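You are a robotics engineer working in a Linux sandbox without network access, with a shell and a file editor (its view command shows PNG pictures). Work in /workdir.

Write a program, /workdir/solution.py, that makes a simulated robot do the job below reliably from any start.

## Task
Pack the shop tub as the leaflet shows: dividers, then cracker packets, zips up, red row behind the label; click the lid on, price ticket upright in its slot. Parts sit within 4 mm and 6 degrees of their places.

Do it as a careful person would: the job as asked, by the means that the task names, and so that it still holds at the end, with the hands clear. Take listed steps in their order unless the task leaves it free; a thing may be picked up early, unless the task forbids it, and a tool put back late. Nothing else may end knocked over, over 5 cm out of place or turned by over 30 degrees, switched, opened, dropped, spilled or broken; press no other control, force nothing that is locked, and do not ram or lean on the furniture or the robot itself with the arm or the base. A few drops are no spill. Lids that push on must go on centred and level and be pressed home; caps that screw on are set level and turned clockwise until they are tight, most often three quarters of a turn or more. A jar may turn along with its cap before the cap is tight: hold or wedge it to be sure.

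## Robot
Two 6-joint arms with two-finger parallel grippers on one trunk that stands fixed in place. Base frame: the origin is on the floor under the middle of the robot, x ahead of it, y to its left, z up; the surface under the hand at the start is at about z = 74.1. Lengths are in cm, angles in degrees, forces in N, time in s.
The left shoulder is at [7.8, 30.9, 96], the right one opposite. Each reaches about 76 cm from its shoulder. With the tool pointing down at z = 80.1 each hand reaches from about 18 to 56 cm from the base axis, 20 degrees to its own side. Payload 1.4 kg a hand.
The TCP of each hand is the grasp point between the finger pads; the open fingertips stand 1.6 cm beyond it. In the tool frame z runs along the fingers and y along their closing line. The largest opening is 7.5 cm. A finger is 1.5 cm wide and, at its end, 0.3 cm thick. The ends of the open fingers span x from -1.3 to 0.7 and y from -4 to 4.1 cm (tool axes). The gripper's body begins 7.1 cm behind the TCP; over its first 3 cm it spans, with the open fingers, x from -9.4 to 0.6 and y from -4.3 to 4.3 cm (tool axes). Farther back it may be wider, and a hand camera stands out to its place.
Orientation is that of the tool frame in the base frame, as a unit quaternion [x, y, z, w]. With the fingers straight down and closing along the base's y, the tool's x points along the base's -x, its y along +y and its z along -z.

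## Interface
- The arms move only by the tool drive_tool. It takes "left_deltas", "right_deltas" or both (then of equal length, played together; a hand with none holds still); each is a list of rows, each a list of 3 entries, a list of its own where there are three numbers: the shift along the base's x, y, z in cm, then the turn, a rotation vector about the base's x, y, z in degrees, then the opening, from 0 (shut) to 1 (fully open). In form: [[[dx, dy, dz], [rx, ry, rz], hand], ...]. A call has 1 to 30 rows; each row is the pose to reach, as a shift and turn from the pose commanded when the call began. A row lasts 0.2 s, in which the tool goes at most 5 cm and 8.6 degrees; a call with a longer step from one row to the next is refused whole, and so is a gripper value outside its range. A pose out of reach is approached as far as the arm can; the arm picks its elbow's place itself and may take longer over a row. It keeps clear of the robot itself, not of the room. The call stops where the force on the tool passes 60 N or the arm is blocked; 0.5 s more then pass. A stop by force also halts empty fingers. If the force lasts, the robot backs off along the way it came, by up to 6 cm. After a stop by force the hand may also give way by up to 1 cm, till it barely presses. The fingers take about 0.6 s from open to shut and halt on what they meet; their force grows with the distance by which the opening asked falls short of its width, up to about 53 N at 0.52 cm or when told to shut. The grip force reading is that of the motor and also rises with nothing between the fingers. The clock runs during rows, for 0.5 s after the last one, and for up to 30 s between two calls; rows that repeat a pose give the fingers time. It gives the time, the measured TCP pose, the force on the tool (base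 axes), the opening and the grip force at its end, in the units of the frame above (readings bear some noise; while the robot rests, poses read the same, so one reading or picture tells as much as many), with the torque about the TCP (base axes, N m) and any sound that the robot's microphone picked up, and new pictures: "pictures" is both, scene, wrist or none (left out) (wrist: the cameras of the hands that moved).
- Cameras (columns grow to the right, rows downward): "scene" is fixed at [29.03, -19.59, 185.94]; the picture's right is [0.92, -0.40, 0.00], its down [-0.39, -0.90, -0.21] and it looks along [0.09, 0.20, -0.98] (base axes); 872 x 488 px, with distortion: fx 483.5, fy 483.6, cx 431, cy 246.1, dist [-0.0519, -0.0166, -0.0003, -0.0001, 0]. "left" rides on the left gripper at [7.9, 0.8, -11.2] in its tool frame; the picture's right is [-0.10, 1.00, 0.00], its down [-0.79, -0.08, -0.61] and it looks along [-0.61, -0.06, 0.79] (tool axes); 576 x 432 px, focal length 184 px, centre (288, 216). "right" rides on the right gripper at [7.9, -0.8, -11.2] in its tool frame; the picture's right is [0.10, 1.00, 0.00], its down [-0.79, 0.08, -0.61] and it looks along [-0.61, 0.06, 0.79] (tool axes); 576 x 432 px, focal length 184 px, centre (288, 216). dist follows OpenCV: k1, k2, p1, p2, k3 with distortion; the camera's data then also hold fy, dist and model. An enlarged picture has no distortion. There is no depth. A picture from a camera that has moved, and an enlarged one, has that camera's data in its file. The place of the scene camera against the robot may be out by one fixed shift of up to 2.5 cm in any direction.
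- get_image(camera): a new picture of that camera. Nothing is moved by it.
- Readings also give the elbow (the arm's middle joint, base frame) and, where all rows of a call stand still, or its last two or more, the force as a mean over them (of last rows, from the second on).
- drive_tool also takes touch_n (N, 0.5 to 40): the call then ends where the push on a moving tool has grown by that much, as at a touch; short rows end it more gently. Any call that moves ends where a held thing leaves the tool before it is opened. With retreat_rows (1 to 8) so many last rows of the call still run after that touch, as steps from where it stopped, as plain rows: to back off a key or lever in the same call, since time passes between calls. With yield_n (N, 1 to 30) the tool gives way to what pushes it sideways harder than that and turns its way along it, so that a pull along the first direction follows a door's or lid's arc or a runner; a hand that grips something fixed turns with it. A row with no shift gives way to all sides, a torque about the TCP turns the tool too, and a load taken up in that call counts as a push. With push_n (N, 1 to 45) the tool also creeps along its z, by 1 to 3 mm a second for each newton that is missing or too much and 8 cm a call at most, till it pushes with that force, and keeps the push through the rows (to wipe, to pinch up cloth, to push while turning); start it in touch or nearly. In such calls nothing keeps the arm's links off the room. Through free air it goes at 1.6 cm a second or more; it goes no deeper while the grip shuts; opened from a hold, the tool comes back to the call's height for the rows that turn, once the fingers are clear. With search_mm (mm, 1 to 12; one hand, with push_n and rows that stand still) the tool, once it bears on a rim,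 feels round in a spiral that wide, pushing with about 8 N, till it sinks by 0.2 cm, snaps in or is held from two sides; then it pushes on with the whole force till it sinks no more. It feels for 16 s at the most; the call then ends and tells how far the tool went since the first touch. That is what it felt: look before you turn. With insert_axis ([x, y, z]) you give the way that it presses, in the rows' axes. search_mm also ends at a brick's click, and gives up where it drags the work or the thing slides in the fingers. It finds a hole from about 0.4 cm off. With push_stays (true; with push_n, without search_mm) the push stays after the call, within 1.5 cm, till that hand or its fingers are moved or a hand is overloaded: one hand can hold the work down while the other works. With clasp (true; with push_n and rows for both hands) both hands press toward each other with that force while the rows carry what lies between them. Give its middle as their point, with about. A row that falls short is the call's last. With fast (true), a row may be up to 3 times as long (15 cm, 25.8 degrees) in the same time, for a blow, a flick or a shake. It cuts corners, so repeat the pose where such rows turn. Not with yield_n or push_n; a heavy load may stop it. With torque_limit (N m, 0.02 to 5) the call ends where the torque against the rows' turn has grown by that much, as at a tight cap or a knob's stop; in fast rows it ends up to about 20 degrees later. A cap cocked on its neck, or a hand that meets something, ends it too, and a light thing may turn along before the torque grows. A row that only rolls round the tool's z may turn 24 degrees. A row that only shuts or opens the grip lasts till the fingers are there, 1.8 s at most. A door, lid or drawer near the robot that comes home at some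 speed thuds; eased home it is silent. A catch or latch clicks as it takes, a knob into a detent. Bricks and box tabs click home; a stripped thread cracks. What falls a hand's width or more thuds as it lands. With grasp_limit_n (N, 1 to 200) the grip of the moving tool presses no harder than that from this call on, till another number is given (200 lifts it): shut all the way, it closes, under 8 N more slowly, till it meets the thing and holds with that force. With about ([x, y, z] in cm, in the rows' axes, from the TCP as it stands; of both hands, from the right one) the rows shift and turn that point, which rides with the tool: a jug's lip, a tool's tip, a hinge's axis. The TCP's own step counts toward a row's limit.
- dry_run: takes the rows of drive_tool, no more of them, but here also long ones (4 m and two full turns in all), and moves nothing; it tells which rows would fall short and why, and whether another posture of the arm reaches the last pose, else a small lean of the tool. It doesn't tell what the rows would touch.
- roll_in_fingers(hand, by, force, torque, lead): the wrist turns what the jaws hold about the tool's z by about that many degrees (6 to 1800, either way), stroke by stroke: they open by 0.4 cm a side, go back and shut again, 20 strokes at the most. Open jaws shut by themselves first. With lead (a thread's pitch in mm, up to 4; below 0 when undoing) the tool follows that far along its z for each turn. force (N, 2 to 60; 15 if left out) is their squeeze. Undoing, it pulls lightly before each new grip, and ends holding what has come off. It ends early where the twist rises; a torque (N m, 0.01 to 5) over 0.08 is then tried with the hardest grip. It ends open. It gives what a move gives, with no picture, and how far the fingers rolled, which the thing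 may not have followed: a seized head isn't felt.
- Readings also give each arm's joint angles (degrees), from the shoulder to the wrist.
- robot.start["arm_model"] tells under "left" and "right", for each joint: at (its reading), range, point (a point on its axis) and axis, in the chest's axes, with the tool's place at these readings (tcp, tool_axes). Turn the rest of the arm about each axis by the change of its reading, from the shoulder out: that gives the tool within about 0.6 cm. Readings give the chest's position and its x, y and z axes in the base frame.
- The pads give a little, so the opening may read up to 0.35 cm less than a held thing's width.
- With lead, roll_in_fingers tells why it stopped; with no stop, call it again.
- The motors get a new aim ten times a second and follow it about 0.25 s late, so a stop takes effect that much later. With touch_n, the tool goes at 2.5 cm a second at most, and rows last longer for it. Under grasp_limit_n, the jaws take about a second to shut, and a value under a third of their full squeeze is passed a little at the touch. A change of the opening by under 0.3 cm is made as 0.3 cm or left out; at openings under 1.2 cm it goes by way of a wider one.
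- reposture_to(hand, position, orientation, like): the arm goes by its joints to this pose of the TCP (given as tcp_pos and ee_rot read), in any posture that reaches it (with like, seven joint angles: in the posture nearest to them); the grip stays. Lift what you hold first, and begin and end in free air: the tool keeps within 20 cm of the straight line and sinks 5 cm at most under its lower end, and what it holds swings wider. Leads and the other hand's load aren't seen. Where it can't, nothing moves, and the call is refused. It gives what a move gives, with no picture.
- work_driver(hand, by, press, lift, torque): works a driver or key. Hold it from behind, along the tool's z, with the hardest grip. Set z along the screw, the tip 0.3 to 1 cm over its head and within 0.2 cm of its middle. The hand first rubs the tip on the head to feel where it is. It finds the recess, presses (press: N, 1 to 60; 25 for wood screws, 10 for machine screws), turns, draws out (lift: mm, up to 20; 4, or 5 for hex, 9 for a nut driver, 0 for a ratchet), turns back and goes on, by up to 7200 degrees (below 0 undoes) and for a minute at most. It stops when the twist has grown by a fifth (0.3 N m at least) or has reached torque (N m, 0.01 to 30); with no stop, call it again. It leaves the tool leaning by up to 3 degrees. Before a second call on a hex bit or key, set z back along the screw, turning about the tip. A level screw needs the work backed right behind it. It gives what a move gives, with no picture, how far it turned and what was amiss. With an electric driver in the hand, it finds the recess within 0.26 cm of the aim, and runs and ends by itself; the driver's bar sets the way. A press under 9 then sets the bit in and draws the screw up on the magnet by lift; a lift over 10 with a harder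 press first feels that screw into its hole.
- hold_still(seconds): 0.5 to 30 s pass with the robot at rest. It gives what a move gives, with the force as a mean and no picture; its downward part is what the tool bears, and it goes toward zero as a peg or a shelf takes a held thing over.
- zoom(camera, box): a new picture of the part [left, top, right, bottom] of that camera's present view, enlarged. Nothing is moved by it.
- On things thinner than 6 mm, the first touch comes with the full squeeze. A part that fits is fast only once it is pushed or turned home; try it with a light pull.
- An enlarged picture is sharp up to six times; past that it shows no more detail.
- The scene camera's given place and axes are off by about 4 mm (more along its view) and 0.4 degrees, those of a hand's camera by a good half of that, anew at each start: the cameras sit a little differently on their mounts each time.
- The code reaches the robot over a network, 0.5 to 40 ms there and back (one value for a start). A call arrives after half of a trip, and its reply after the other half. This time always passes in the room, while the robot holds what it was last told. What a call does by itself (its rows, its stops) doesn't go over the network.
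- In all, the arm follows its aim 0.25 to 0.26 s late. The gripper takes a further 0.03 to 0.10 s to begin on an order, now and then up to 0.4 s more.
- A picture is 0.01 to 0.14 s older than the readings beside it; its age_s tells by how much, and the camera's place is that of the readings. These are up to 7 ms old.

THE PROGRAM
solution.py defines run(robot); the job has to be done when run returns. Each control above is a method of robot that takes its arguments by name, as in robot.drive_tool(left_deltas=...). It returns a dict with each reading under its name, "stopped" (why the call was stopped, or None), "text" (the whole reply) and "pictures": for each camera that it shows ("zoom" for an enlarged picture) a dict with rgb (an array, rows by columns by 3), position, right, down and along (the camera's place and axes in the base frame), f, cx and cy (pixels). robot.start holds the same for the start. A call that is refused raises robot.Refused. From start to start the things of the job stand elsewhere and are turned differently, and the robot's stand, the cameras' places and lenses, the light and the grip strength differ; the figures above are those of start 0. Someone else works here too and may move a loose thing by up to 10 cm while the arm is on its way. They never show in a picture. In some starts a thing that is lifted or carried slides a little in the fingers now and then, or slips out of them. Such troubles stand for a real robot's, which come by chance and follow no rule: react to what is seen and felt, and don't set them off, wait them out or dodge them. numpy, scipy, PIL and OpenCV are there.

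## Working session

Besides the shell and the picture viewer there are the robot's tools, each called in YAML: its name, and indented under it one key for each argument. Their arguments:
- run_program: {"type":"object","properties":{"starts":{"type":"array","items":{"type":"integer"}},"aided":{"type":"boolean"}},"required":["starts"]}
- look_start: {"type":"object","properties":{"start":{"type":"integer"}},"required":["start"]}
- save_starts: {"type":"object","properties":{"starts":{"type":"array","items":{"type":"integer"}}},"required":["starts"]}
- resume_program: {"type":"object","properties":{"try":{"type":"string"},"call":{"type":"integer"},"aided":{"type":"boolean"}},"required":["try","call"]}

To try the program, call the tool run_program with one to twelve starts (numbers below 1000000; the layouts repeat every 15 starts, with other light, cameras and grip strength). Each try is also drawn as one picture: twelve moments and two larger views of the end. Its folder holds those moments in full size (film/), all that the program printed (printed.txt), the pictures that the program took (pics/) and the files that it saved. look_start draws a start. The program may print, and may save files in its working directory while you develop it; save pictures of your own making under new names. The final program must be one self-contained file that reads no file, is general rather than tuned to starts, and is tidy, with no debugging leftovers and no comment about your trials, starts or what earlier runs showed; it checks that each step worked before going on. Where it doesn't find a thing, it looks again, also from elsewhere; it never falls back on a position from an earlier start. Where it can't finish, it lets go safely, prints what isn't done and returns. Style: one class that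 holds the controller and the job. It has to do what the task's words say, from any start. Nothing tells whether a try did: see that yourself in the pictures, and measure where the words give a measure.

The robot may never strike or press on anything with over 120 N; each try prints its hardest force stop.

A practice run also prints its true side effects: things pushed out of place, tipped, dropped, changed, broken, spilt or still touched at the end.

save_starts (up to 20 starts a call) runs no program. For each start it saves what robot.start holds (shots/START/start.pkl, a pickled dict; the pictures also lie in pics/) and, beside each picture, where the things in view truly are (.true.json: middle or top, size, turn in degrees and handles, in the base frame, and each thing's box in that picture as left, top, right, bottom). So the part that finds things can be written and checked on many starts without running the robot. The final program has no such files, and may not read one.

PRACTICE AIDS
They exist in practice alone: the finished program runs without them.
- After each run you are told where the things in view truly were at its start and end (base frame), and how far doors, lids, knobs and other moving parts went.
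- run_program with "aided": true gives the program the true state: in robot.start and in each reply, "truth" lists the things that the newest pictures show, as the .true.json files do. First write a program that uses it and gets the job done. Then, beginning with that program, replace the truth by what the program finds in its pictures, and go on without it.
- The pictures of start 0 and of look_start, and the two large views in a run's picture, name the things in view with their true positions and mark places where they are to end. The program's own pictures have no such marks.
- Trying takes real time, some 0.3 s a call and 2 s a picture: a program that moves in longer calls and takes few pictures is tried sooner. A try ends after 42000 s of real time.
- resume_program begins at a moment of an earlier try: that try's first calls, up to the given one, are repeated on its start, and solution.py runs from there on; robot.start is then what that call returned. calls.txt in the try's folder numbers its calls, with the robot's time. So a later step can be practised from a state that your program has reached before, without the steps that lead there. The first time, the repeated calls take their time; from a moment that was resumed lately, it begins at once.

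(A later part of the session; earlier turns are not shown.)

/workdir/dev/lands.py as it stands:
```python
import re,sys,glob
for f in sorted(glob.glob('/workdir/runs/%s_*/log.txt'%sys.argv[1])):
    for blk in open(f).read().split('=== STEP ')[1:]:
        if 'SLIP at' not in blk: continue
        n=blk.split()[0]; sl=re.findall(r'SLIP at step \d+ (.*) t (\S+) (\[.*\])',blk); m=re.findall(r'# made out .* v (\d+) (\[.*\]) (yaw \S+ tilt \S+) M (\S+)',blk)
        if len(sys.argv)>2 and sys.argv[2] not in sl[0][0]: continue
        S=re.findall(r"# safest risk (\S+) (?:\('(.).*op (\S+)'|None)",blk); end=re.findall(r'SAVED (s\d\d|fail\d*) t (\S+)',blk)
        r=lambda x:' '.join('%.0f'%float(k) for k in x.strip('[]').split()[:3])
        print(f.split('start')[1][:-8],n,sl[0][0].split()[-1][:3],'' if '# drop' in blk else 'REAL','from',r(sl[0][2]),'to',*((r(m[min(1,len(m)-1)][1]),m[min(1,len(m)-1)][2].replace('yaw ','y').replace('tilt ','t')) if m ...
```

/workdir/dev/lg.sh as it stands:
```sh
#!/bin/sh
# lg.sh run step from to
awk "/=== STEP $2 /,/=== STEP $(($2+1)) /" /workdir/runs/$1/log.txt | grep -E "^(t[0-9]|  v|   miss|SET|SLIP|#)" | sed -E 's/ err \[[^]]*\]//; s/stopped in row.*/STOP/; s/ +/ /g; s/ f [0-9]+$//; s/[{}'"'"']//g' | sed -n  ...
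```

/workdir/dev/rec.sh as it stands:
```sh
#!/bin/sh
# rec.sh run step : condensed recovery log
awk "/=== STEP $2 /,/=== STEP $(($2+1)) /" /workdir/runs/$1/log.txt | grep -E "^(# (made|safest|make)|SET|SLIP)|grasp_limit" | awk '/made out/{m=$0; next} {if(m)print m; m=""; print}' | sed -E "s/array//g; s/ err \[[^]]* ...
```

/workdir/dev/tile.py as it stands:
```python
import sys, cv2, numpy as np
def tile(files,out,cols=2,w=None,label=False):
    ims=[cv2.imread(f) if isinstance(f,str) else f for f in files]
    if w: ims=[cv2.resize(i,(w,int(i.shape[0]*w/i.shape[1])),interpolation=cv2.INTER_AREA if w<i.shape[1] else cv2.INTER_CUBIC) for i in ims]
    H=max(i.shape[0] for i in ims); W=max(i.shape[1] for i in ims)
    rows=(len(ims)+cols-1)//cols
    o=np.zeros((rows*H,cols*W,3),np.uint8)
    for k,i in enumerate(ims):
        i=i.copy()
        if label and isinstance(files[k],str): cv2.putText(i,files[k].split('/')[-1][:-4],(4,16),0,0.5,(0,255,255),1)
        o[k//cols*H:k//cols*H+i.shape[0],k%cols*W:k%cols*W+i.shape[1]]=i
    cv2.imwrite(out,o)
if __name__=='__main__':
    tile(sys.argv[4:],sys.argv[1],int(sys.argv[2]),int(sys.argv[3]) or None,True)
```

run_program:
  starts: [94,95,96,97,98,99,100,101,102,103,104,108]
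  aided: true

```text
start 94: the program ran to its end; ended at 3411 s after 1506 calls; force stops 0; side effects: none; picture: runs/063_start94/film.png
truly, at the start (base frame, cm): shop tub middle [53.6, -2.4, 78.6], turned -71.0 degrees; red cracker packet middle [53.7, -30.5, 78.6], turned -60.0 degrees; red cracker packet middle [58.5, -19.9, 78.6], turned -60.0 degrees; red cracker packet middle [53.0, -38.7, 78.6], turned -60.0 degrees; orange cracker packet middle [46.3, -27.1, 78.6], turned -60.0 degrees; orange cracker packet middle [65.3, -31.5, 78.6], turned -60.0 degrees; orange cracker packet middle [57.8, -28.1, 78.6], turned -60.0 degrees; green cracker packet middle [54.5, -22.3, 78.6], turned -60.0 degrees; green cracker packet middle [49.7, -32.9, 78.6], turned -60.0 degrees; green cracker packet middle [61.2, -33.9, 78.6], turned -60.0 degrees; white cracker packet middle [61.9, -25.7, 78.6], turned -60.0 degrees; white cracker packet middle [50.4, -24.7, 78.6], turned -60.0 degrees; white cracker packet middle [57.1, -36.3, 78.6], turned -60.0 degrees; short divider middle [42.9, 23.7, 77.1], turned -74.0 degrees; short divider middle [45.3, 24.4, 77.1], turned -74.0 degrees; long divider middle [47.7, 25.1, 77.1], turned -74.0 degrees
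truly, at the end (base frame, cm): shop tub middle [38.1, -0.9, 78.6], turned -89.0 degrees; red cracker packet middle [33.9, -1.0, 78.4], turned 91.0 degrees; red cracker packet middle [33.7, 5.1, 78.4], turned 91.0 degrees; red cracker packet middle [34.0, -7.0, 78.4], turned 91.0 degrees; orange cracker packet middle [36.5, 5.0, 78.4], turned 92.0 degrees; white cracker packet middle [42.2, 5.2, 78.4], turned 91.0 degrees; white cracker packet middle [51.3, -29.3, 78.8], turned -87.0 degrees; short divider middle [38.0, 2.1, 76.9], turned 1.0 degrees; long divider middle [40.9, -0.8, 76.9], turned -89.0 degrees; long divider middle [38.1, -0.9, 76.9], turned -89.0 degrees; long divider middle [35.2, -0.9, 76.9], turned -89.0 degrees; price ticket middle [41.8, 19.6, 76.8], turned -73.0 degrees; shop tub lid middle [38.1, -0.9, 84.1], turned 91.0 degrees; bag rack middle [54.2, -28.8, 75.6], turned -66.0 degrees; tub leaflet middle [82.2, -6.7, 86.5], turned -88.0 degrees; filler leg middle [53.5, -53.2, 81.4], turned -90.0 degrees
7:353s 10:182s 11:201s 14:110s 15:222s 17:280s 20:219s 21:1230s FAIL
AUDIT pac6 24.60 y2 t59; div5 0.14 y0 t1; tic1 23.62 y16 t3; lid1 0.17 y0 t0;
real 7880 s

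start 95: the program ran to its end; ended at 2742 s after 1627 calls; force stops 0; side effects: shop bag red broken; price ticket is still touched; picture: runs/063_start95/film.png
truly, at the start (base frame, cm): shop tub middle [56.7, -12.3, 79.4], turned -128.0 degrees; red cracker packet middle [40.5, -39.0, 79.4], turned -72.0 degrees; red cracker packet middle [47.8, -29.2, 79.4], turned -72.0 degrees; red cracker packet middle [37.9, -47.2, 79.4], turned -72.0 degrees; orange cracker packet middle [33.6, -33.8, 79.4], turned -72.0 degrees; orange cracker packet middle [52.2, -42.7, 79.4], turned -72.0 degrees; orange cracker packet middle [45.3, -37.5, 79.4], turned -72.0 degrees; green cracker packet middle [43.1, -30.7, 79.4], turned -72.0 degrees; green cracker packet middle [35.8, -40.5, 79.4], turned -72.0 degrees; green cracker packet middle [47.4, -44.2, 79.4], turned -72.0 degrees; white cracker packet middle [50.0, -35.9, 79.4], turned -72.0 degrees; white cracker packet middle [38.4, -32.2, 79.4], turned -72.0 degrees; white cracker packet middle [42.7, -45.7, 79.4], turned -72.0 degrees; short divider middle [46.0, 25.1, 77.7], turned -128.0 degrees; short divider middle [48.1, 23.5, 77.7], turned -128.0 degrees; long divider middle [50.1, 21.9, 77.7], turned -128.0 degrees
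truly, at the end (base frame, cm): shop tub middle [34.9, 0.3, 79.4], turned -91.0 degrees; red cracker packet middle [29.8, 0.2, 79.1], turned -90.0 degrees; red cracker packet middle [30.6, 6.8, 79.2], turned 89.0 degrees; red cracker packet middle [30.3, -5.9, 79.2], turned 89.0 degrees; orange cracker packet middle [33.6, 6.5, 79.2], turned 89.0 degrees; green cracker packet middle [36.4, 6.4, 79.2], turned 89.0 degrees; white cracker packet middle [39.6, 6.5, 79.2], turned 89.0 degrees; short divider middle [35.0, 3.5, 77.5], turned 179.0 degrees; long divider middle [37.9, 0.2, 77.5], turned 89.0 degrees; long divider middle [34.9, 0.3, 77.5], turned 89.0 degrees; long divider middle [31.9, 0.4, 77.5], turned -91.0 degrees; price ticket middle [34.8, 0.4, 90.3], turned 87.0 degrees; shop tub lid middle [34.9, 0.3, 85.1], turned -91.0 degrees; divider stand middle [43.1, 23.7, 75.3], turned -128.0 degrees; bag rack middle [42.9, -38.2, 76.2], turned -72.0 degrees
8:356s 9:222s 11:311s 14:108s 15:200s 17:184s 20:226s 21:625s FAIL
AUDIT pac9 0.60 y1 t9; div5 0.10 y0 t1; tic1 2.11 y2 t2; lid1 0.26 y0 t0;
real 6460 s

start 96: the program ran to its end; ended at 3220 s after 1421 calls; force stops 0; side effects: none; picture: runs/063_start96/film.png
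truly, at the start (base frame, cm): shop tub middle [58.0, -6.0, 79.6], turned -117.0 degrees; red cracker packet middle [50.3, -31.1, 79.6], turned -129.0 degrees; red cracker packet middle [62.1, -31.9, 79.6], turned -129.0 degrees; red cracker packet middle [42.2, -33.4, 79.6], turned -129.0 degrees; orange cracker packet middle [50.9, -22.7, 79.6], turned -129.0 degrees; orange cracker packet middle [53.4, -42.5, 79.6], turned -129.0 degrees; orange cracker packet middle [54.0, -34.2, 79.6], turned -129.0 degrees; green cracker packet middle [58.4, -28.9, 79.6], turned -129.0 degrees; green cracker packet middle [46.5, -28.1, 79.6], turned -129.0 degrees; green cracker packet middle [49.7, -39.5, 79.6], turned -129.0 degrees; white cracker packet middle [57.8, -37.2, 79.6], turned -129.0 degrees; white cracker packet middle [54.6, -25.8, 79.6], turned -129.0 degrees; white cracker packet middle [45.9, -36.4, 79.6], turned -129.0 degrees; short divider middle [48.2, 20.0, 78.0], turned -78.0 degrees; short divider middle [50.7, 20.5, 78.0], turned -78.0 degrees; long divider middle [53.1, 21.0, 78.0], turned -78.0 degrees
truly, at the end (base frame, cm): shop tub middle [36.7, -1.2, 79.6], turned -88.0 degrees; red cracker packet middle [32.4, -1.5, 79.4], turned -88.0 degrees; red cracker packet middle [32.3, 4.8, 79.4], turned -89.0 degrees; red cracker packet middle [32.7, -7.7, 79.4], turned -88.0 degrees; orange cracker packet middle [35.5, -7.3, 79.4], turned -88.0 degrees; orange cracker packet middle [35.1, 4.9, 79.4], turned -88.0 degrees; orange cracker packet middle [35.3, -1.2, 79.4], turned 91.0 degrees; green cracker packet middle [38.1, -1.3, 79.4], turned 91.0 degrees; green cracker packet middle [38.4, -7.3, 79.4], turned -88.0 degrees; green cracker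 packet middle [38.0, 5.1, 79.4], turned -88.0 degrees; white cracker packet middle [41.0, 4.9, 79.4], turned -89.0 degrees; white cracker packet middle [41.3, -7.3, 79.4], turned -88.0 degrees; white cracker packet middle [41.1, -1.2, 79.4], turned -88.0 degrees; short divider middle [36.8, -4.3, 77.8], turned 2.0 degrees; short divider middle [36.7, 1.9, 77.8], turned 2.0 degrees; long divider middle [39.6, -1.1, 77.8], turned -89.0 degrees
7:181s 9:110s 11:368s 14:319s 15:186s 17:168s 20:1315s FAIL
AUDIT pac12 0.28 y1 t0; div3 0.14 y1 t0;
real 7575 s

start 97: the program ran to its end; ended at 1073 s after 515 calls; force stops 0; side effects: shop tub is still touched; shop bag red is still touched; picture: runs/063_start97/film.png
truly, at the start (base frame, cm): shop tub middle [51.4, 5.0, 78.2], turned -84.0 degrees; red cracker packet middle [43.1, -22.9, 78.2], turned -105.0 degrees; red cracker packet middle [54.0, -18.8, 78.2], turned -105.0 degrees; red cracker packet middle [36.8, -28.1, 78.2], turned -105.0 degrees; orange cracker packet middle [40.3, -15.1, 78.2], turned -105.0 degrees; orange cracker packet middle [50.6, -31.8, 78.2], turned -105.0 degrees; orange cracker packet middle [47.7, -24.1, 78.2], turned -105.0 degrees; green cracker packet middle [49.5, -17.6, 78.2], turned -105.0 degrees; green cracker packet middle [38.6, -21.6, 78.2], turned -105.0 degrees; green cracker packet middle [46.0, -30.6, 78.2], turned -105.0 degrees; white cracker packet middle [52.3, -25.3, 78.2], turned -105.0 degrees; white cracker packet middle [44.9, -16.4, 78.2], turned -105.0 degrees; white cracker packet middle [41.4, -29.4, 78.2], turned -105.0 degrees; short divider middle [40.0, 38.5, 76.7], turned -85.0 degrees; short divider middle [42.5,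 38.7, 76.7], turned -85.0 degrees; long divider middle [44.9, 39.0, 76.7], turned -85.0 degrees
truly, at the end (base frame, cm): shop tub middle [32.9, 27.0, 99.2], turned -34.0 degrees; red cracker packet middle [30.1, 23.5, 99.6], turned -34.0 degrees; red cracker packet middle [54.0, -18.8, 78.2], turned -105.0 degrees; red cracker packet middle [35.1, 20.9, 101.6], turned -34.0 degrees; orange cracker packet middle [40.3, -15.1, 78.2], turned -105.0 degrees; orange cracker packet middle [50.6, -31.8, 78.2], turned -105.0 degrees; orange cracker packet middle [47.7, -24.1, 78.2], turned -105.0 degrees; green cracker packet middle [49.5, -17.6, 78.2], turned -105.0 degrees; green cracker packet middle [38.6, -21.6, 78.2], turned -105.0 degrees; green cracker packet middle [46.0, -30.6, 78.2], turned -105.0 degrees; white cracker packet middle [52.3, -25.3, 78.2], turned -105.0 degrees; white cracker packet middle [44.9, -16.4, 78.2], turned -105.0 degrees; white cracker packet middle [41.4, -29.4, 78.2], turned -105.0 degrees; short divider middle [35.6, 24.9, 98.6], turned 53.0 degrees; short divider middle [30.9, 28.1, 96.5], turned 53.0 degrees; long divider middle [34.9, 28.8, 97.2], turned -34.0 degrees
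8:707s FAIL
AUDIT pac12 61.41 y19 t22; div3 1.34 y3 t22;
real 3277 s

start 98: the program ran to its end; ended at 1867 s after 976 calls; force stops 0; side effects: none; picture: runs/063_start98/film.png
truly, at the start (base frame, cm): shop tub middle [53.6, -8.3, 78.6], turned -115.0 degrees; red cracker packet middle [47.3, -33.0, 78.6], turned -92.0 degrees; red cracker packet middle [57.4, -26.5, 78.6], turned -92.0 degrees; red cracker packet middle [42.2, -39.7, 78.6], turned -92.0 degrees; orange cracker packet middle [42.8, -25.9, 78.6], turned -92.0 degrees; orange cracker packet middle [56.8, -40.3, 78.6], turned -92.0 degrees; orange cracker packet middle [52.2, -33.2, 78.6], turned -92.0 degrees; green cracker packet middle [52.5, -26.3, 78.6], turned -92.0 degrees; green cracker packet middle [42.5, -32.8, 78.6], turned -92.0 degrees; green cracker packet middle [51.9, -40.1, 78.6], turned -92.0 degrees; white cracker packet middle [57.1, -33.4, 78.6], turned -92.0 degrees; white cracker packet middle [47.6, -26.1, 78.6], turned -92.0 degrees; white cracker packet middle [47.0, -39.9, 78.6], turned -92.0 degrees; short divider middle [55.2, 31.1, 77.0], turned -123.0 degrees; short divider middle [57.3, 29.7, 77.0], turned -123.0 degrees; long divider middle [59.4, 28.3, 77.0], turned -123.0 degrees
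truly, at the end (base frame, cm): shop tub middle [37.3, -1.0, 78.6], turned -89.0 degrees; red cracker packet middle [32.9, -1.1, 78.4], turned 92.0 degrees; red cracker packet middle [32.7, 5.1, 78.4], turned -89.0 degrees; red cracker packet middle [33.0, -7.4, 78.4], turned -89.0 degrees; orange cracker packet middle [35.9, -7.5, 78.4], turned -89.0 degrees; orange cracker packet middle [35.7, 5.2, 78.4], turned 92.0 degrees; green cracker packet middle [38.8, -7.3, 78.4], turned -89.0 degrees; green cracker packet middle [38.7, 5.1, 78.4], turned -89.0 degrees; white cracker packet middle [41.7, 5.2, 78.4], turned -89.0 degrees; white cracker packet middle [41.9, -7.2, 78.4], turned -89.0 degrees; short divider middle [37.4, -4.1, 76.8], turned -179.0 degrees; short divider middle [37.3, 2.1, 76.8], turned -179.0 degrees; long divider middle [40.2, -1.0, 76.8], turned 91.0 degrees; long divider middle [37.3, -1.0, 76.8], turned 91.0 degrees; long divider middle [34.5, -1.1, 76.8], turned 91.0 degrees; price ticket middle [37.3, -1.0, 87.0], turned 92.0 degrees
8:183s 10:103s 11:147s 13:105s 16:176s 17:187s 20:235s 21:156s
AUDIT pac9 0.24 y1 t0; div5 0.17 y0 t0; tic1 0.14 y1 t0;
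real 4703 s

start 99: the program ran to its end; ended at 2421 s after 1225 calls; force stops 0; side effects: none; picture: runs/063_start99/film.png
truly, at the start (base frame, cm): shop tub middle [57.0, -10.2, 78.5], turned -76.0 degrees; red cracker packet middle [47.0, -38.2, 78.5], turned -68.0 degrees; red cracker packet middle [53.6, -28.0, 78.5], turned -68.0 degrees; red cracker packet middle [45.0, -46.7, 78.5], turned -68.0 degrees; orange cracker packet middle [39.7, -33.5, 78.5], turned -68.0 degrees; orange cracker packet middle [58.9, -41.1, 78.5], turned -68.0 degrees; orange cracker packet middle [51.6, -36.4, 78.5], turned -68.0 degrees; green cracker packet middle [49.0, -29.8, 78.5], turned -68.0 degrees; green cracker packet middle [42.4, -40.1, 78.5], turned -68.0 degrees; green cracker packet middle [54.2, -43.0, 78.5], turned -68.0 degrees; white cracker packet middle [56.2, -34.5, 78.5], turned -68.0 degrees; white cracker packet middle [44.3, -31.7, 78.5], turned -68.0 degrees; white cracker packet middle [49.6, -44.8, 78.5], turned -68.0 degrees; short divider middle [50.4, 17.6, 76.8], turned -126.0 degrees; short divider middle [52.5, 16.1, 76.8], turned -126.0 degrees; long divider middle [54.6, 14.6, 76.8], turned -126.0 degrees
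truly, at the end (base frame, cm): shop tub middle [36.5, -1.4, 78.5], turned -90.0 degrees; red cracker packet middle [31.9, -1.4, 78.3], turned 90.0 degrees; red cracker packet middle [32.0, 5.2, 78.3], turned -94.0 degrees; red cracker packet middle [32.1, -7.9, 78.3], turned 90.0 degrees; orange cracker packet middle [35.0, -7.8, 78.3], turned 90.0 degrees; orange cracker packet middle [35.0, 4.8, 78.3], turned 90.0 degrees; green cracker packet middle [38.1, -7.8, 78.3], turned 90.0 degrees; green cracker packet middle [38.0, 4.9, 78.3], turned 90.0 degrees; white cracker packet middle [40.9, 4.8, 78.3], turned 90.0 degrees; white cracker packet middle [41.0, -7.7, 78.3], turned 90.0 degrees; short divider middle [36.5, -4.6, 76.6], turned 0.0 degrees; short divider middle [36.5, 1.8, 76.6], turned 0.0 degrees; long divider middle [39.4, -1.4, 76.6], turned -90.0 degrees; long divider middle [36.5, -1.4, 76.6], turned 90.0 degrees; long divider middle [33.5, -1.5, 76.6], turned 90.0 degrees; price ticket middle [36.5, -1.4, 87.1], turned -90.0 degrees
7:242s 9:115s 12:183s 14:184s 15:176s 18:123s 20:300s 21:271s
AUDIT pac9 0.23 y4 t0; div5 0.10 y0 t0; tic1 0.12 y0 t0; lid1 0.17 y0 t0;
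real 5689 s

start 100: the program ran to its end; ended at 3292 s after 1524 calls; force stops 0; side effects: none; picture: runs/063_start100/film.png
truly, at the start (base frame, cm): shop tub middle [55.3, -2.6, 79.5], turned -88.0 degrees; red cracker packet middle [49.8, -26.5, 79.5], turned -92.0 degrees; red cracker packet middle [59.4, -20.2, 79.5], turned -92.0 degrees; red cracker packet middle [44.9, -33.0, 79.5], turned -92.0 degrees; orange cracker packet middle [45.4, -19.7, 79.5], turned -92.0 degrees; orange cracker packet middle [58.9, -33.5, 79.5], turned -92.0 degrees; orange cracker packet middle [54.5, -26.7, 79.5], turned -92.0 degrees; green cracker packet middle [54.7, -20.1, 79.5], turned -92.0 degrees; green cracker packet middle [45.2, -26.4, 79.5], turned -92.0 degrees; green cracker packet middle [54.3, -33.3, 79.5], turned -92.0 degrees; white cracker packet middle [59.2, -26.8, 79.5], turned -92.0 degrees; white cracker packet middle [50.1, -19.9, 79.5], turned -92.0 degrees; white cracker packet middle [49.6, -33.1, 79.5], turned -92.0 degrees; short divider middle [45.1, 32.4, 77.9], turned -76.0 degrees; short divider middle [47.5, 33.0, 77.9], turned -76.0 degrees; long divider middle [49.8, 33.5, 77.9], turned -76.0 degrees
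truly, at the end (base frame, cm): shop tub middle [38.4, -1.0, 79.5], turned -91.0 degrees; red cracker packet middle [34.2, -1.1, 79.3], turned -91.0 degrees; red cracker packet middle [34.3, 5.0, 79.3], turned -91.0 degrees; red cracker packet middle [34.1, -7.0, 79.3], turned 89.0 degrees; orange cracker packet middle [36.9, -6.8, 79.3], turned -90.0 degrees; orange cracker packet middle [37.1, 4.8, 79.3], turned -90.0 degrees; green cracker packet middle [39.7, -7.0, 79.3], turned -91.0 degrees; green cracker packet middle [40.0, 4.9, 79.3], turned -90.0 degrees; white cracker packet middle [57.1, 2.2, 75.8], turned 88.0 degrees; white cracker packet middle [42.6, -7.0, 79.3], turned 90.0 degrees; short divider middle [38.4, -4.0, 77.8], turned 0.0 degrees; short divider middle [38.4, 2.0, 77.8], turned 0.0 degrees; long divider middle [41.2, -1.0, 77.8], turned -91.0 degrees; long divider middle [38.4, -1.0, 77.8], turned -91.0 degrees; long divider middle [35.6, -1.0, 77.8], turned -91.0 degrees; price ticket middle [42.2, 31.8, 77.7], turned -77.0 degrees
7:189s 9:181s 11:191s 14:108s 16:188s 18:273s 20:378s 21:1191s FAIL
AUDIT pac9 15.49 y1 t90; div5 0.13 y1 t2; tic1 35.59 y14 t2;
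real 7749 s

start 101: the program ran to its end; ended at 1416 s after 754 calls; force stops 0; side effects: shop bag white broken; picture: runs/063_start101/film.png
truly, at the start (base frame, cm): shop tub middle [54.2, 1.6, 77.8], turned -74.0 degrees; red cracker packet middle [50.9, -23.7, 77.8], turned -105.0 degrees; red cracker packet middle [61.6, -19.6, 77.8], turned -105.0 degrees; red cracker packet middle [44.8, -28.9, 77.8], turned -105.0 degrees; orange cracker packet middle [48.1, -16.1, 77.8], turned -105.0 degrees; orange cracker packet middle [58.3, -32.4, 77.8], turned -105.0 degrees; orange cracker packet middle [55.4, -24.9, 77.8], turned -105.0 degrees; green cracker packet middle [57.1, -18.5, 77.8], turned -105.0 degrees; green cracker packet middle [46.4, -22.5, 77.8], turned -105.0 degrees; green cracker packet middle [53.8, -31.3, 77.8], turned -105.0 degrees; white cracker packet middle [60.0, -26.0, 77.8], turned -105.0 degrees; white cracker packet middle [52.6, -17.3, 77.8], turned -105.0 degrees; white cracker packet middle [49.3, -30.1, 77.8], turned -105.0 degrees; short divider middle [36.8, 26.3, 76.3], turned -71.0 degrees; short divider middle [39.1, 27.0, 76.3], turned -71.0 degrees; long divider middle [41.4, 27.8, 76.3], turned -71.0 degrees
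truly, at the end (base frame, cm): shop tub middle [38.7, -5.7, 79.5], turned -81.0 degrees; red cracker packet middle [34.5, -6.1, 77.8], turned -81.0 degrees; red cracker packet middle [33.5, -0.2, 77.8], turned -81.0 degrees; red cracker packet middle [35.4, -12.0, 77.8], turned -81.0 degrees; orange cracker packet middle [37.9, -11.6, 78.7], turned -81.0 degrees; orange cracker packet middle [36.0, 0.2, 78.7], turned -81.0 degrees; orange cracker packet middle [37.0, -5.7, 78.7], turned -81.0 degrees; green cracker packet middle [39.7, -5.3, 79.6], turned -81.0 degrees; green cracker packet middle [40.7, -11.7, 79.7], turned -81.0 degrees; green cracker packet middle [38.6, 0.6, 79.6], turned -81.0 degrees; white cracker packet middle [58.2, -26.2, 77.8], turned -105.0 degrees; white cracker packet middle [39.1, -5.7, 82.8], turned -171.0 degrees; white cracker packet middle [47.4, -30.2, 77.8], turned -105.0 degrees; short divider middle [39.6, -8.6, 77.8], turned 9.0 degrees; short divider middle [38.7, -2.7, 77.8], turned 9.0 degrees; long divider middle [41.7, -5.2, 78.8], turned -81.0 degrees
7:113s 10:170s 12:187s 14:104s 16:290s FAIL
AUDIT pac12 21.72 y24 t89; div3 1.15 y0 t20;
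real 3728 s

start 102: the program ran to its end; ended at 4023 s after 1704 calls; force stops 0; side effects: shop bag green broken; picture: runs/063_start102/film.png
truly, at the start (base frame, cm): shop tub middle [52.6, 11.1, 79.6], turned -80.0 degrees; red cracker packet middle [53.4, -13.5, 79.6], turned -93.0 degrees; red cracker packet middle [63.2, -7.2, 79.6], turned -93.0 degrees; red cracker packet middle [48.3, -20.1, 79.6], turned -93.0 degrees; orange cracker packet middle [48.9, -6.6, 79.6], turned -93.0 degrees; orange cracker packet middle [62.6, -20.7, 79.6], turned -93.0 degrees; orange cracker packet middle [58.1, -13.7, 79.6], turned -93.0 degrees; green cracker packet middle [58.4, -7.0, 79.6], turned -93.0 degrees; green cracker packet middle [48.6, -13.3, 79.6], turned -93.0 degrees; green cracker packet middle [57.8, -20.5, 79.6], turned -93.0 degrees; white cracker packet middle [62.9, -14.0, 79.6], turned -93.0 degrees; white cracker packet middle [53.7, -6.8, 79.6], turned -93.0 degrees; white cracker packet middle [53.1, -20.3, 79.6], turned -93.0 degrees; short divider middle [38.2, 49.0, 78.1], turned -87.0 degrees; short divider middle [40.7, 49.1, 78.1], turned -87.0 degrees; long divider middle [43.1, 49.2, 78.1], turned -87.0 degrees
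truly, at the end (base frame, cm): shop tub middle [36.1, -0.5, 79.6], turned -91.0 degrees; red cracker packet middle [31.9, -0.6, 79.4], turned -91.0 degrees; red cracker packet middle [32.0, 5.6, 79.4], turned -91.0 degrees; red cracker packet middle [31.8, -6.6, 79.4], turned -91.0 degrees; orange cracker packet middle [34.6, -6.7, 79.4], turned 88.0 degrees; orange cracker packet middle [37.6, 5.6, 79.4], turned 89.0 degrees; green cracker packet middle [37.5, -6.5, 79.4], turned 89.0 degrees; green cracker packet middle [34.6, 5.5, 79.4], turned 89.0 degrees; white cracker packet middle [40.6, 5.4, 79.4], turned 89.0 degrees; white cracker packet middle [40.3, -6.7, 79.4], turned -91.0 degrees; short divider middle [36.1, 2.5, 77.9], turned 179.0 degrees; long divider middle [38.9, -0.6, 77.9], turned 89.0 degrees; long divider middle [36.1, -0.5, 77.9], turned -91.0 degrees; long divider middle [33.3, -0.5, 77.9], turned -90.0 degrees; price ticket middle [36.2, -0.6, 87.8], turned 89.0 degrees; shop tub lid middle [36.1, -0.5, 85.2], turned 89.0 degrees
8:346s 10:188s 12:207s 13:188s 15:361s 18:365s 20:224s 21:1573s FAIL
AUDIT pac9 3.09 y1 t0; div5 0.19 y1 t0; tic1 0.18 y0 t3; lid1 0.09 y0 t0;
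real 8784 s

start 103: the program ran to its end; ended at 3811 s after 1649 calls; force stops 0; side effects: none; picture: runs/063_start103/film.png
truly, at the start (base frame, cm): shop tub middle [51.0, 13.4, 78.6], turned -70.0 degrees; red cracker packet middle [52.2, -12.2, 78.6], turned -95.0 degrees; red cracker packet middle [62.2, -6.4, 78.6], turned -95.0 degrees; red cracker packet middle [46.8, -18.4, 78.6], turned -95.0 degrees; orange cracker packet middle [48.1, -5.1, 78.6], turned -95.0 degrees; orange cracker packet middle [60.9, -19.7, 78.6], turned -95.0 degrees; orange cracker packet middle [56.9, -12.6, 78.6], turned -95.0 degrees; green cracker packet middle [57.5, -6.0, 78.6], turned -95.0 degrees; green cracker packet middle [47.5, -11.7, 78.6], turned -95.0 degrees; green cracker packet middle [56.2, -19.3, 78.6], turned -95.0 degrees; white cracker packet middle [61.6, -13.1, 78.6], turned -95.0 degrees; white cracker packet middle [52.8, -5.5, 78.6], turned -95.0 degrees; white cracker packet middle [51.5, -18.8, 78.6], turned -95.0 degrees; short divider middle [39.7, 33.7, 77.0], turned -65.0 degrees; short divider middle [41.9, 34.7, 77.0], turned -65.0 degrees; long divider middle [44.1, 35.8, 77.0], turned -65.0 degrees
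truly, at the end (base frame, cm): shop tub middle [37.4, 0.6, 78.6], turned -90.0 degrees; red cracker packet middle [33.2, 0.8, 78.4], turned -91.0 degrees; red cracker packet middle [33.4, 6.5, 78.4], turned -90.0 degrees; red cracker packet middle [33.0, -5.4, 78.4], turned -91.0 degrees; orange cracker packet middle [36.0, -5.3, 78.4], turned -90.0 degrees; green cracker packet middle [38.7, -5.3, 78.4], turned -90.0 degrees; white cracker packet middle [41.6, 6.6, 78.4], turned -90.0 degrees; white cracker packet middle [41.5, -5.6, 78.4], turned -90.0 degrees; white cracker packet middle [41.5, 0.7, 78.4], turned 90.0 degrees; short divider middle [37.4, -2.4, 76.8], turned -1.0 degrees; short divider middle [37.5, 3.6, 76.8], turned 0.0 degrees; long divider middle [40.2, 0.6, 76.8], turned -91.0 degrees; long divider middle [37.4, 0.6, 76.8], turned -91.0 degrees; long divider middle [34.6, 0.6, 76.8], turned -91.0 degrees; price ticket middle [41.0, 25.6, 76.2], turned -72.0 degrees; shop tub lid middle [37.4, 0.6, 84.1], turned 89.0 degrees
7:192s 10:467s 12:117s 13:385s 15:112s 17:188s 20:228s 21:1483s FAIL
AUDIT pac8 0.31 y1 t0; div5 0.11 y1 t0; tic1 28.06 y18 t0; lid1 0.15 y1 t0;
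real 8620 s

start 104: the program ran to its end; ended at 3599 s after 1671 calls; force stops 0; side effects: none; picture: runs/063_start104/film.png
truly, at the start (base frame, cm): shop tub middle [56.4, -9.2, 78.4], turned -86.0 degrees; red cracker packet middle [49.9, -40.4, 78.4], turned -99.0 degrees; red cracker packet middle [60.3, -35.2, 78.4], turned -99.0 degrees; red cracker packet middle [44.1, -46.3, 78.4], turned -99.0 degrees; orange cracker packet middle [46.3, -33.0, 78.4], turned -99.0 degrees; orange cracker packet middle [58.2, -48.6, 78.4], turned -99.0 degrees; orange cracker packet middle [54.6, -41.2, 78.4], turned -99.0 degrees; green cracker packet middle [55.6, -34.5, 78.4], turned -99.0 degrees; green cracker packet middle [45.2, -39.7, 78.4], turned -99.0 degrees; green cracker packet middle [53.5, -47.8, 78.4], turned -99.0 degrees; white cracker packet middle [59.3, -41.9, 78.4], turned -99.0 degrees; white cracker packet middle [51.0, -33.8, 78.4], turned -99.0 degrees; white cracker packet middle [48.8, -47.1, 78.4], turned -99.0 degrees; short divider middle [43.4, 23.3, 76.9], turned -79.0 degrees; short divider middle [45.8, 23.7, 76.9], turned -79.0 degrees; long divider middle [48.3, 24.2, 76.9], turned -79.0 degrees
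truly, at the end (base frame, cm): shop tub middle [34.8, 0.5, 78.4], turned -89.0 degrees; red cracker packet middle [30.5, 6.4, 78.3], turned 91.0 degrees; orange cracker packet middle [33.4, 6.4, 78.3], turned -89.0 degrees; green cracker packet middle [36.2, 6.5, 78.3], turned -89.0 degrees; white cracker packet middle [39.0, 6.6, 78.3], turned 91.0 degrees; long divider middle [37.7, 0.5, 76.7], turned -89.0 degrees; long divider middle [34.9, 0.4, 76.7], turned -89.0 degrees; long divider middle [32.0, 0.3, 76.7], turned -89.0 degrees; price ticket middle [34.6, 0.4, 86.6], turned -89.0 degrees; shop tub lid middle [34.8, 0.5, 84.0], turned 91.0 degrees; bag rack middle [53.1, -40.8, 75.4], turned -103.0 degrees; divider stand middle [47.1, 24.0, 74.6], turned -79.0 degrees; filler leg middle [36.0, -61.3, 81.1], turned -102.0 degrees; tub leaflet middle [80.9, -13.9, 86.4], turned -104.0 degrees; filler leg middle [40.4, -62.3, 81.1], turned -102.0 degrees; filler leg middle [44.8, -63.2, 81.1], turned -102.0 degrees
7:230s 9:205s 11:208s 13:332s 16:177s 18:193s 20:185s 21:1532s FAIL
AUDIT pac5 0.26 y0 t0; div4 0.21 y0 t2; tic1 0.25 y0 t7; lid1 0.09 y0 t0;
real 8085 s

start 108: the program ran to its end; ended at 3196 s after 1548 calls; force stops 0; side effects: none; picture: runs/063_start108/film.png
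truly, at the start (base frame, cm): shop tub middle [57.9, 5.0, 78.4], turned -95.0 degrees; red cracker packet middle [50.2, -17.9, 78.4], turned -96.0 degrees; red cracker packet middle [60.8, -12.0, 78.4], turned -96.0 degrees; red cracker packet middle [44.5, -24.4, 78.4], turned -96.0 degrees; orange cracker packet middle [46.0, -10.4, 78.4], turned -96.0 degrees; orange cracker packet middle [59.3, -26.0, 78.4], turned -96.0 degrees; orange cracker packet middle [55.1, -18.5, 78.4], turned -96.0 degrees; green cracker packet middle [55.9, -11.5, 78.4], turned -96.0 degrees; green cracker packet middle [45.3, -17.4, 78.4], turned -96.0 degrees; green cracker packet middle [54.4, -25.5, 78.4], turned -96.0 degrees; white cracker packet middle [60.1, -19.0, 78.4], turned -96.0 degrees; white cracker packet middle [51.0, -10.9, 78.4], turned -96.0 degrees; white cracker packet middle [49.5, -24.9, 78.4], turned -96.0 degrees; short divider middle [45.9, 32.4, 76.8], turned -118.0 degrees; short divider middle [48.2, 31.2, 76.8], turned -118.0 degrees; long divider middle [50.4, 30.0, 76.8], turned -118.0 degrees
truly, at the end (base frame, cm): shop tub middle [34.6, 0.8, 78.4], turned -90.0 degrees; red cracker packet middle [30.2, 0.8, 78.2], turned -91.0 degrees; red cracker packet middle [30.2, 7.2, 78.2], turned -90.0 degrees; red cracker packet middle [30.1, -5.5, 78.2], turned -90.0 degrees; orange cracker packet middle [33.0, -5.6, 78.2], turned -91.0 degrees; orange cracker packet middle [33.2, 7.2, 78.2], turned 89.0 degrees; green cracker packet middle [36.1, -5.5, 78.2], turned -91.0 degrees; green cracker packet middle [36.3, 7.0, 78.2], turned 89.0 degrees; white cracker packet middle [39.2, 7.0, 78.2], turned -90.0 degrees; white cracker packet middle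 [51.0, -10.6, 78.4], turned -97.0 degrees; short divider middle [34.6, -2.4, 76.6], turned 180.0 degrees; short divider middle [34.7, 4.0, 76.6], turned 180.0 degrees; long divider middle [37.6, 0.8, 76.6], turned -90.0 degrees; long divider middle [34.6, 0.8, 76.6], turned -90.0 degrees; long divider middle [31.6, 0.9, 76.6], turned -91.0 degrees; price ticket middle [34.7, 0.7, 86.9], turned 90.0 degrees
8:194s 10:177s 12:391s 14:204s 15:186s 18:193s 20:228s 21:1034s
AUDIT pac9 12.63 y7 t0; div5 0.17 y1 t0; tic1 0.21 y0 t0; lid1 0.13 y0 t0;
real 7570 s
```

```bash
cd /workdir; python3 dev/lands.py 063 | awk '{t=$(NF-1); gsub(/[^0-9]/,"",t); if (t+0>240 || $NF ~ /FAIL/) print}' | sed -E "s/[(',)]//g; s/ +/ /g" | cut -c1-140
```

```text
100 18 pac from 46 1 86 to 48 -0 75 y-129 t91 | r6.4/0.5 n1 sl1 256s 
100 20 lid from 63 34 74 to 63 34 75 y-118 t2 | l2.6/0.0 r2.6/0.0 n2 sl2 277s 
100 21 tic from 40 33 81 to 40 33 78 y-76 t13 | n0 sl1 1176s FAIL
101 16 pac from 41 -7 85 to 41 -5 82 y-80 t57 | r2.8/2.6 n1 sl1 277s FAIL
102 8 pac from 51 -8 87 to 52 -13 80 y-91 t53 | l2.0/0.3 r2.0/0.0 n2 sl1 333s 
102 15 pac from 55 -28 75 to 59 -28 79 y-81 t3 | r2.0/0.0 r6.4/0.7 n2 sl2 338s 
102 18 pac from 56 -20 79 to 55 -20 79 y-77 t6 | r2.0/0.0 r2.0/0.0 n2 sl1 324s 
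102 21 tic from 37 -1 87 to 36 -1 88 y91 t169 | n0 sl1 1546s FAIL
103 10 pac from 36 -6 89 to 32 -4 86 y-94 t21 | r6.4/0.0 n1 sl1 454s 
103 13 pac from 41 -22 75 to 42 -22 79 y-85 t13 | r2.0/0.0 r2.0/0.0 n2 sl2 326s 
103 21 tic from 42 18 87 to 42 26 78 y-73 t17 | n0 sl1 1465s FAIL
104 13 pac from 43 -39 75 to 44 -40 79 y-103 t17 | r2.0/0.0 r2.0/0.0 n2 sl2 309s 
104 21 tic from 34 -0 87 to 34 -0 87 y-90 t173 | n0 sl1 1516s FAIL
108 12 pac from 50 -11 87 to 49 -18 78 y-108 t90 | r6.4/34.3 r6.4/15.8 n3 sl1 377s 
108 21 tic from 45 33 81 to 42 34 75 y-119 t114 | l6.8/0.0 l6.8/0.0 l6.8/0.0 l6.8/0.0 l6.8/0.0 l6.8/0.0 n7 sl1 1018s 
94 7 pac from 36 -10 89 to 45 -16 75 y-120 t89 | r6.4/0.0 r6.4/0.4 n2 sl1 328s 
94 17 pac from 52 -28 84 to 58 -35 79 y-66 t2 | r2.0/0.0 n1 sl2 262s 
94 21 tic from 41 15 88 to 39 8 76 y178 t16 | n0 sl1 1218s FAIL
95 8 pac from 39 -19 88 to 33 -23 77 y5 t91 | r2.8/0.0 n1 sl1 336s 
95 11 pac from 33 -0 85 to 32 -2 82 y-89 t47 | r2.0/0.0 r2.0/0.0 n2 sl1 292s 
95 21 tic from 36 6 91 to 33 17 74 y135 t85 | l6.8/0.0 n1 sl1 606s FAIL
96 11 pac from 44 -9 88 to 48 -6 75 y167 t89 | r6.4/3.9 r6.4/0.0 n2 sl1 355s 
96 14 pac from 56 -19 86 to 59 -21 75 y51 t90 | r6.4/78.9 r6.4/0.7 n2 sl1 307s 
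96 20 lid from 68 34 74 to 68 34 75 y-90 t0 | n0 sl1 1272s FAIL
97 8 pac from 31 1 85 to 31 0 79 y-94 t12 | r2.0/2.8 l2.0/0.0 n2 sl1 691s FAIL
99 21 tic from 40 10 89 to 42 12 76 y-126 t91 | l6.8/0.1 n1 sl1 252s 
```

```bash
cd /workdir; for a in "94 17" "100 18" "108 18" "102 10" "102 13" "102 15"; do set -- $a; echo "-- $a"; sh dev/rec.sh 063_start$1 $2 | cut -c1-90;  done
```

```text
-- 94 17
t1605.3 r [ 53.86 -37.08 84.29] w 0.04 F [1.4 0.9 6.7] lim 12 
SLIP at step 17 white packet t 1609.1 [ 51.7 -28.22 84.24 -33.32]
v325 [ 58. -34.6 78.9] yaw -66 tilt 2 M 1.61 flip 1.15
risk 0.0 right cost 0.17 op 2.0 [0.  0.  9.5] z [ 0.15 -0.38 -0.91]
t1763.0 r [ 58.27 -34.68 84.07] w 0.04 F [-1.4 -0.5 1.1] lim 12 
SLIP at step 17 white packet t 1777.2 [41.61 -0.97 84.62 90.76]
-- 100 18
t1436.7 r [ 58.33 -27.04 83.9 ] w 0.08 F [ 1. -0.3 -0.5] lim 12 
SLIP at step 18 white packet t 1441.0 [ 46.48 0.72 86.35 -90.05]
v334 [48.2 -0.4 75.2] yaw -129 tilt 91 M 1.41 flip 1.07
risk 0.5 right cost 1.45 op 6.4 [-0.  -0.9 4.5] z [ 0.19 -0.16 -0.97]
t1581.7 r [48.7 -0.24 76.17] w 5.1 F [-1.6 -0.7 0.7] lim 4 
t1611.2 l [42.24 5.07 98.94] w 0.0 F [-0.5 0.6 -0.3] lim 12 
t1639.7 l [42.01 4.06 99.62] w 0.0 F [ 0.7 -0.1 0. ] lim 12 
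t1667.3 l [ 43.1 3.13 101.3 ] w 0.04 F [0.1 0.9 0.3] lim 12 
-- 108 18
t1724.2 r [ 56.3 -22.06 83.91] w 0.07 F [ 1. -0.1 2.2] lim 12 
SLIP at step 18 white packet t 1725.8 [ 56.19 -21.89 81.17 -107.86]
v358 [ 56.1 -22.4 78.8] yaw -109 tilt 2 M 1.67 flip 1.29
risk 0.0 right cost 0.17 op 2.0 [0.  0.  9.5] z [ 0.1  0.39 -0.92]
t1881.2 r [ 56.37 -22.16 84.08] w 0.07 F [0.5 0.4 0.8] lim 12 
-- 102 10
t757.0 r [ 40.65 -16.48 84. ] w 0.03 F [ 0.1 0.5 -0.8] lim 12 
SLIP at step 10 orange packet t 758.6 [ 40.51 -16.49 81.33 -81.29]
v170 [ 40.6 -16.4 78.9] yaw -82 tilt 1 M 1.51 flip 0.85
risk 0.0 right cost 0.00 op 2.0 [0.  0.  9.5] z [ 0.02 -0.27 -0.96]
t905.2 r [ 40.79 -16.25 83.97] w 0.07 F [-0.3 -0.5 -0.2] lim 12 
-- 102 13
t1185.2 r [ 43.82 -23.27 83.94] w 0.1 F [ 0.2 -0.4 0.2] lim 12 
SLIP at step 13 green packet t 1188.7 [ 41.85 -15.06 85.11 -85.23]
v247 [ 44.2 -24.2 79.2] yaw 99 tilt 58 M 1.96 flip 1.24
risk 0.0 right cost 0.00 op 2.0 [0.  0.  9.5] z [-0.14 0.67 -0.73]
t1334.0 r [ 45.13 -28.27 82.07] w 0.14 F [ 0.6 -1.1 0.5] lim 12 
-- 102 15
t1398.4 r [ 54.76 -28.14 83.94] w 0.0 F [-1.5 -0.9 0.3] lim 12 
t1408.7 r [ 54.61 -28.25 84.02] w 0.0 F [ 0.9 -0.8 -0.1] lim 12 
SLIP at step 15 green packet t 1411.4 [ 54.55 -28.2 74.57 -80.41]
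v285 [ 59.4 -27.6 78.7] yaw -81 tilt 3 M 1.61 flip 1.20
risk 0.0 right cost 0.80 op 2.0 [0.  0.  9.5] z [ 0.33 -0.22 -0.92]
t1539.7 r [ 59.39 -27.48 83.79] w 0.24 F [-1.9 0. 4.6] lim 12 
SLIP at step 15 green packet t 1541.6 [ 62.51 -27.15 84.91 -80.42]
v302 [ 57.3 -27. 78.5] yaw -84 tilt 90 M 1.67 flip 1.51
risk 0.7 right cost 1.45 op 6.4 [-0.  0.9 5.3] z [ 0.25 0.03 -0.97]
t1686.1 r [ 56.25 -27.22 79.51] w 5.17 F [ 1.1 -0.3 0.4] lim 4 
t1714.6 l [39.51 1.95 97.94] w 0.03 F [-0.6 0.1 0.1] lim 12 
```

```bash
cd /workdir; for k in 16 17; do sh dev/lg.sh 063_start108 $k | grep -E "grasp_limit|packet|tray" | cut -c1-100; echo; done; sh dev/lg.sh 063_start100 18 | awk '/t1611.2/{p=1} p' | grep -E "grasp_limit|packet" | cut -c1-95; grep -A12 "t1667.3" runs/063_start100/log.txt | grep TEXT | head -3
```

```text
 v317 r track tray ok sc 0.78 n 272 sur 0.6 d [-0.04 -0.02 -0.09 -0.05 0.02 -0.01]
t1655.4 r [ 49.15 -12.44 84.15] w 0.02 F [0.8 0.7 1.9] grasp_limit_n: 12 
 v318 r track tray ok sc 0.84 n 293 sur 0.6 d [ 0. 0. -0.08 -0.04 0. -0.12]
t1664.5 r [ 49.19 -12.61 84.17] w 0.09 F [-0.1 -0.9 2. ] grasp_limit_n: 12 
 v319 l track white packet FAIL sc 0.19 n 11 sur 0.0 d [-0. 0.01 0.01 0.02 -0.04 0.02]
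 v320 l track white packet FAIL sc 0.08 n 5 sur 0.1 d [ 0.01 0.04 0.08 0.1 -0.01 -0. ]
 v321 r track white packet FAIL sc 0.12 n 6 sur 0.0 d [ 0.02 -0.02 0. -0.12 -0.02 -0.03]

 v328 r track tray ok sc 0.79 n 426 sur 3.9 d [ 0.32 -0.01 -0.17 -0.04 -0.44 0.05]
t1691.7 r [ 45.07 -25.59 84.09] w 0.07 F [-1.1 0.2 -0.3] grasp_limit_n: 12 
 v329 l track white packet ok sc 0.79 n 57 sur 0.6 d [-0.23 -0.02 -0.11 -0.05 0.25 0.14]
 v330 l track white packet ok sc 0.79 n 57 sur 0.0 d [ 0.01 -0.01 -0.01 -0.03 -0. 0.09]
 v331 r track white packet ok sc 0.73 n 36 sur 0.0 d [ 0. -0. -0. 0. -0.02 0.01]

t1611.2 l [42.24 5.07 98.94] w 0.0 F [-0.5 0.6 -0.3] grasp_limit_n: 12 
 v344 r track white packet ok sc 0.75 n 53 sur 0.5 d [ 0.03 0.18 -0.19 2.43 -0.5 0.24]
 v345 l track white packet ok sc 0.51 n 26 sur 0.2 d [ 0.12 -0.01 0.07 0.18 -0.11 -0.32]
 v346 r track white packet ok sc 0.76 n 54 sur 0.0 d [ 0. -0.01 -0. -0.02 -0.03 -0.03]
 v347 l JOLT white packet ok sc 0.42 n 22 sur 0.4 d [ 0.04 -0.22 0.06 -3.41 0.12 -0.67]
 v348 r JOLT white packet ok sc 0.74 n 52 sur 0.3 d [-0. 0.2 -0.05 3.24 -0.19 0.5 ]
 v349 l JOLT white packet ok sc 0.42 n 19 sur 0.6 d [-0.02 -0.02 -0.08 1.05 -0.9 4.15]
t1639.7 l [42.01 4.06 99.62] w 0.0 F [ 0.7 -0.1 0. ] grasp_limit_n: 12 
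 v350 r track white packet ok sc 0.82 n 55 sur 0.8 d [ 0.02 0.42 -0.08 4.14 0.55 -2.8 ]
 v351 l track white packet ok sc 0.55 n 27 sur 0.1 d [ 0.08 -0.08 0.05 -0.09 -0.13 0.3 ]
 v352 r track white packet ok sc 0.81 n 54 sur 0.0 d [-0. 0.01 0. 0.05 0.02 -0.06]
 v353 l JOLT white packet ok sc 0.41 n 21 sur 0.4 d [-0.02 -0.28 0.05 -3.33 0.31 -1.25]
 v354 r JOLT white packet ok sc 0.84 n 56 sur 0.3 d [ 0.01 0.3 -0.01 3.33 -0.21 0.44]
 v355 l JOLT white packet ok sc 0.43 n 18 sur 0.6 d [ 0.08 -0.28 0.17 -2.28 -0.6 2.9 ]
t1667.3 l [ 43.1 3.13 101.3 ] w 0.04 F [0.1 0.9 0.3] grasp_limit_n: 12 
 v356 r track white packet FAIL sc 0.21 n 13 sur 0.0 d [-0. 0.03 0.01 0.16 0.07 0.02]
 v357 r track white packet FAIL sc 0.23 n 14 sur 0.9 d [ 0.05 0.59 0.17 3.02 -0.09 0.67]
 v358 l JOLT white packet ok sc 0.41 n 18 sur 0.5 d [-0.72 0.32 -0.06 1.91 3.57 0.49]
 v359 r track white packet FAIL sc 0.19 n 11 sur 0.9 d [-0.17 0.12 0.46 0.24 0.55 -0.14]
 v360 l track white packet FAIL sc 0.16 n 7 sur 0.0 d [-0. 0. 0.01 0.01 -0.01 -0.02]
```

```bash
cd /workdir; sh dev/lg.sh 063_start108 16 | sed -n 1,22p | cut -c1-100; cd runs/063_start108; python3 ../../dev/tile.py /tmp/a.png 3 400 o317.jpg o318.jpg o321.jpg
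```

```text
t1649.8 r [ 49.22 -12.48 89.07] w 2.36 F [-1.2 0.3 0. ] 
 v317 r track tray ok sc 0.78 n 272 sur 0.6 d [-0.04 -0.02 -0.09 -0.05 0.02 -0.01]
t1651.8 r [ 49.57 -12.41 86.73] w 2.36 F [ 0.1 -0.4 -0.3] 
t1653.5 r [ 49.24 -12.45 84.23] w 2.36 F [0.6 0. 2.3] touch_n: 12 
t1655.4 r [ 49.15 -12.44 84.15] w 0.02 F [0.8 0.7 1.9] grasp_limit_n: 12 
t1656.5 r [ 49.29 -12.45 84.14] w 2.41 F [0.5 0.5 3.2] 
t1658.1 r [ 49.19 -12.39 90.71] w 2.41 F [-0.1 0.2 0. ] 
t1659.2 r [ 49.21 -12.55 89.41] w 2.41 F [ 1.1 0.9 -1. ] 
 v318 r track tray ok sc 0.84 n 293 sur 0.6 d [ 0. 0. -0.08 -0.04 0. -0.12]
t1660.8 r [ 49.46 -12.46 86.51] w 2.41 F [0. 0.2 0.3] 
t1662.4 r [ 49.2 -12.64 84.28] w 2.41 F [0.4 0.1 1.1] touch_n: 12 
t1664.5 r [ 49.19 -12.61 84.17] w 0.09 F [-0.1 -0.9 2. ] grasp_limit_n: 12 
t1666.2 r [ 49.18 -12.66 90.95] w 0.09 F [3.1 0.2 0.2] 
t1668.6 r [40.01 -5.46 94.47] w 0.09 F [ 1. 0.2 -0.2] 
 v319 l track tub ok sc 0.93 n 173 sur 0.0 d [ 0. 0. -0. -0. 0. 0.]
 v319 l track white packet FAIL sc 0.19 n 11 sur 0.0 d [-0. 0.01 0.01 0.02 -0.04 0.02]
t1670.3 r [39.97 -5.35 94.1 ] w 0.09 F [ 2. 1.2 -0.2] touch_n: 8 
 v320 l track tub ok sc 0.92 n 170 sur 0.1 d [ 0. 0. 0. -0. 0. 0.]
 v320 l track white packet FAIL sc 0.08 n 5 sur 0.1 d [ 0.01 0.04 0.08 0.1 -0.01 -0. ]
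 v321 r track tub ok sc 0.96 n 124 sur 0.6 d [-0.07 -0.06 0.05 -0.1 0.17 0.04]
 v321 r track white packet FAIL sc 0.12 n 6 sur 0.0 d [ 0.02 -0.02 0. -0.12 -0.02 -0.03]
 miss [-0. 0.02 0.09 0.07 -0.19 -0.12] own [0. 0. 0. 0. 0. 0.]
```

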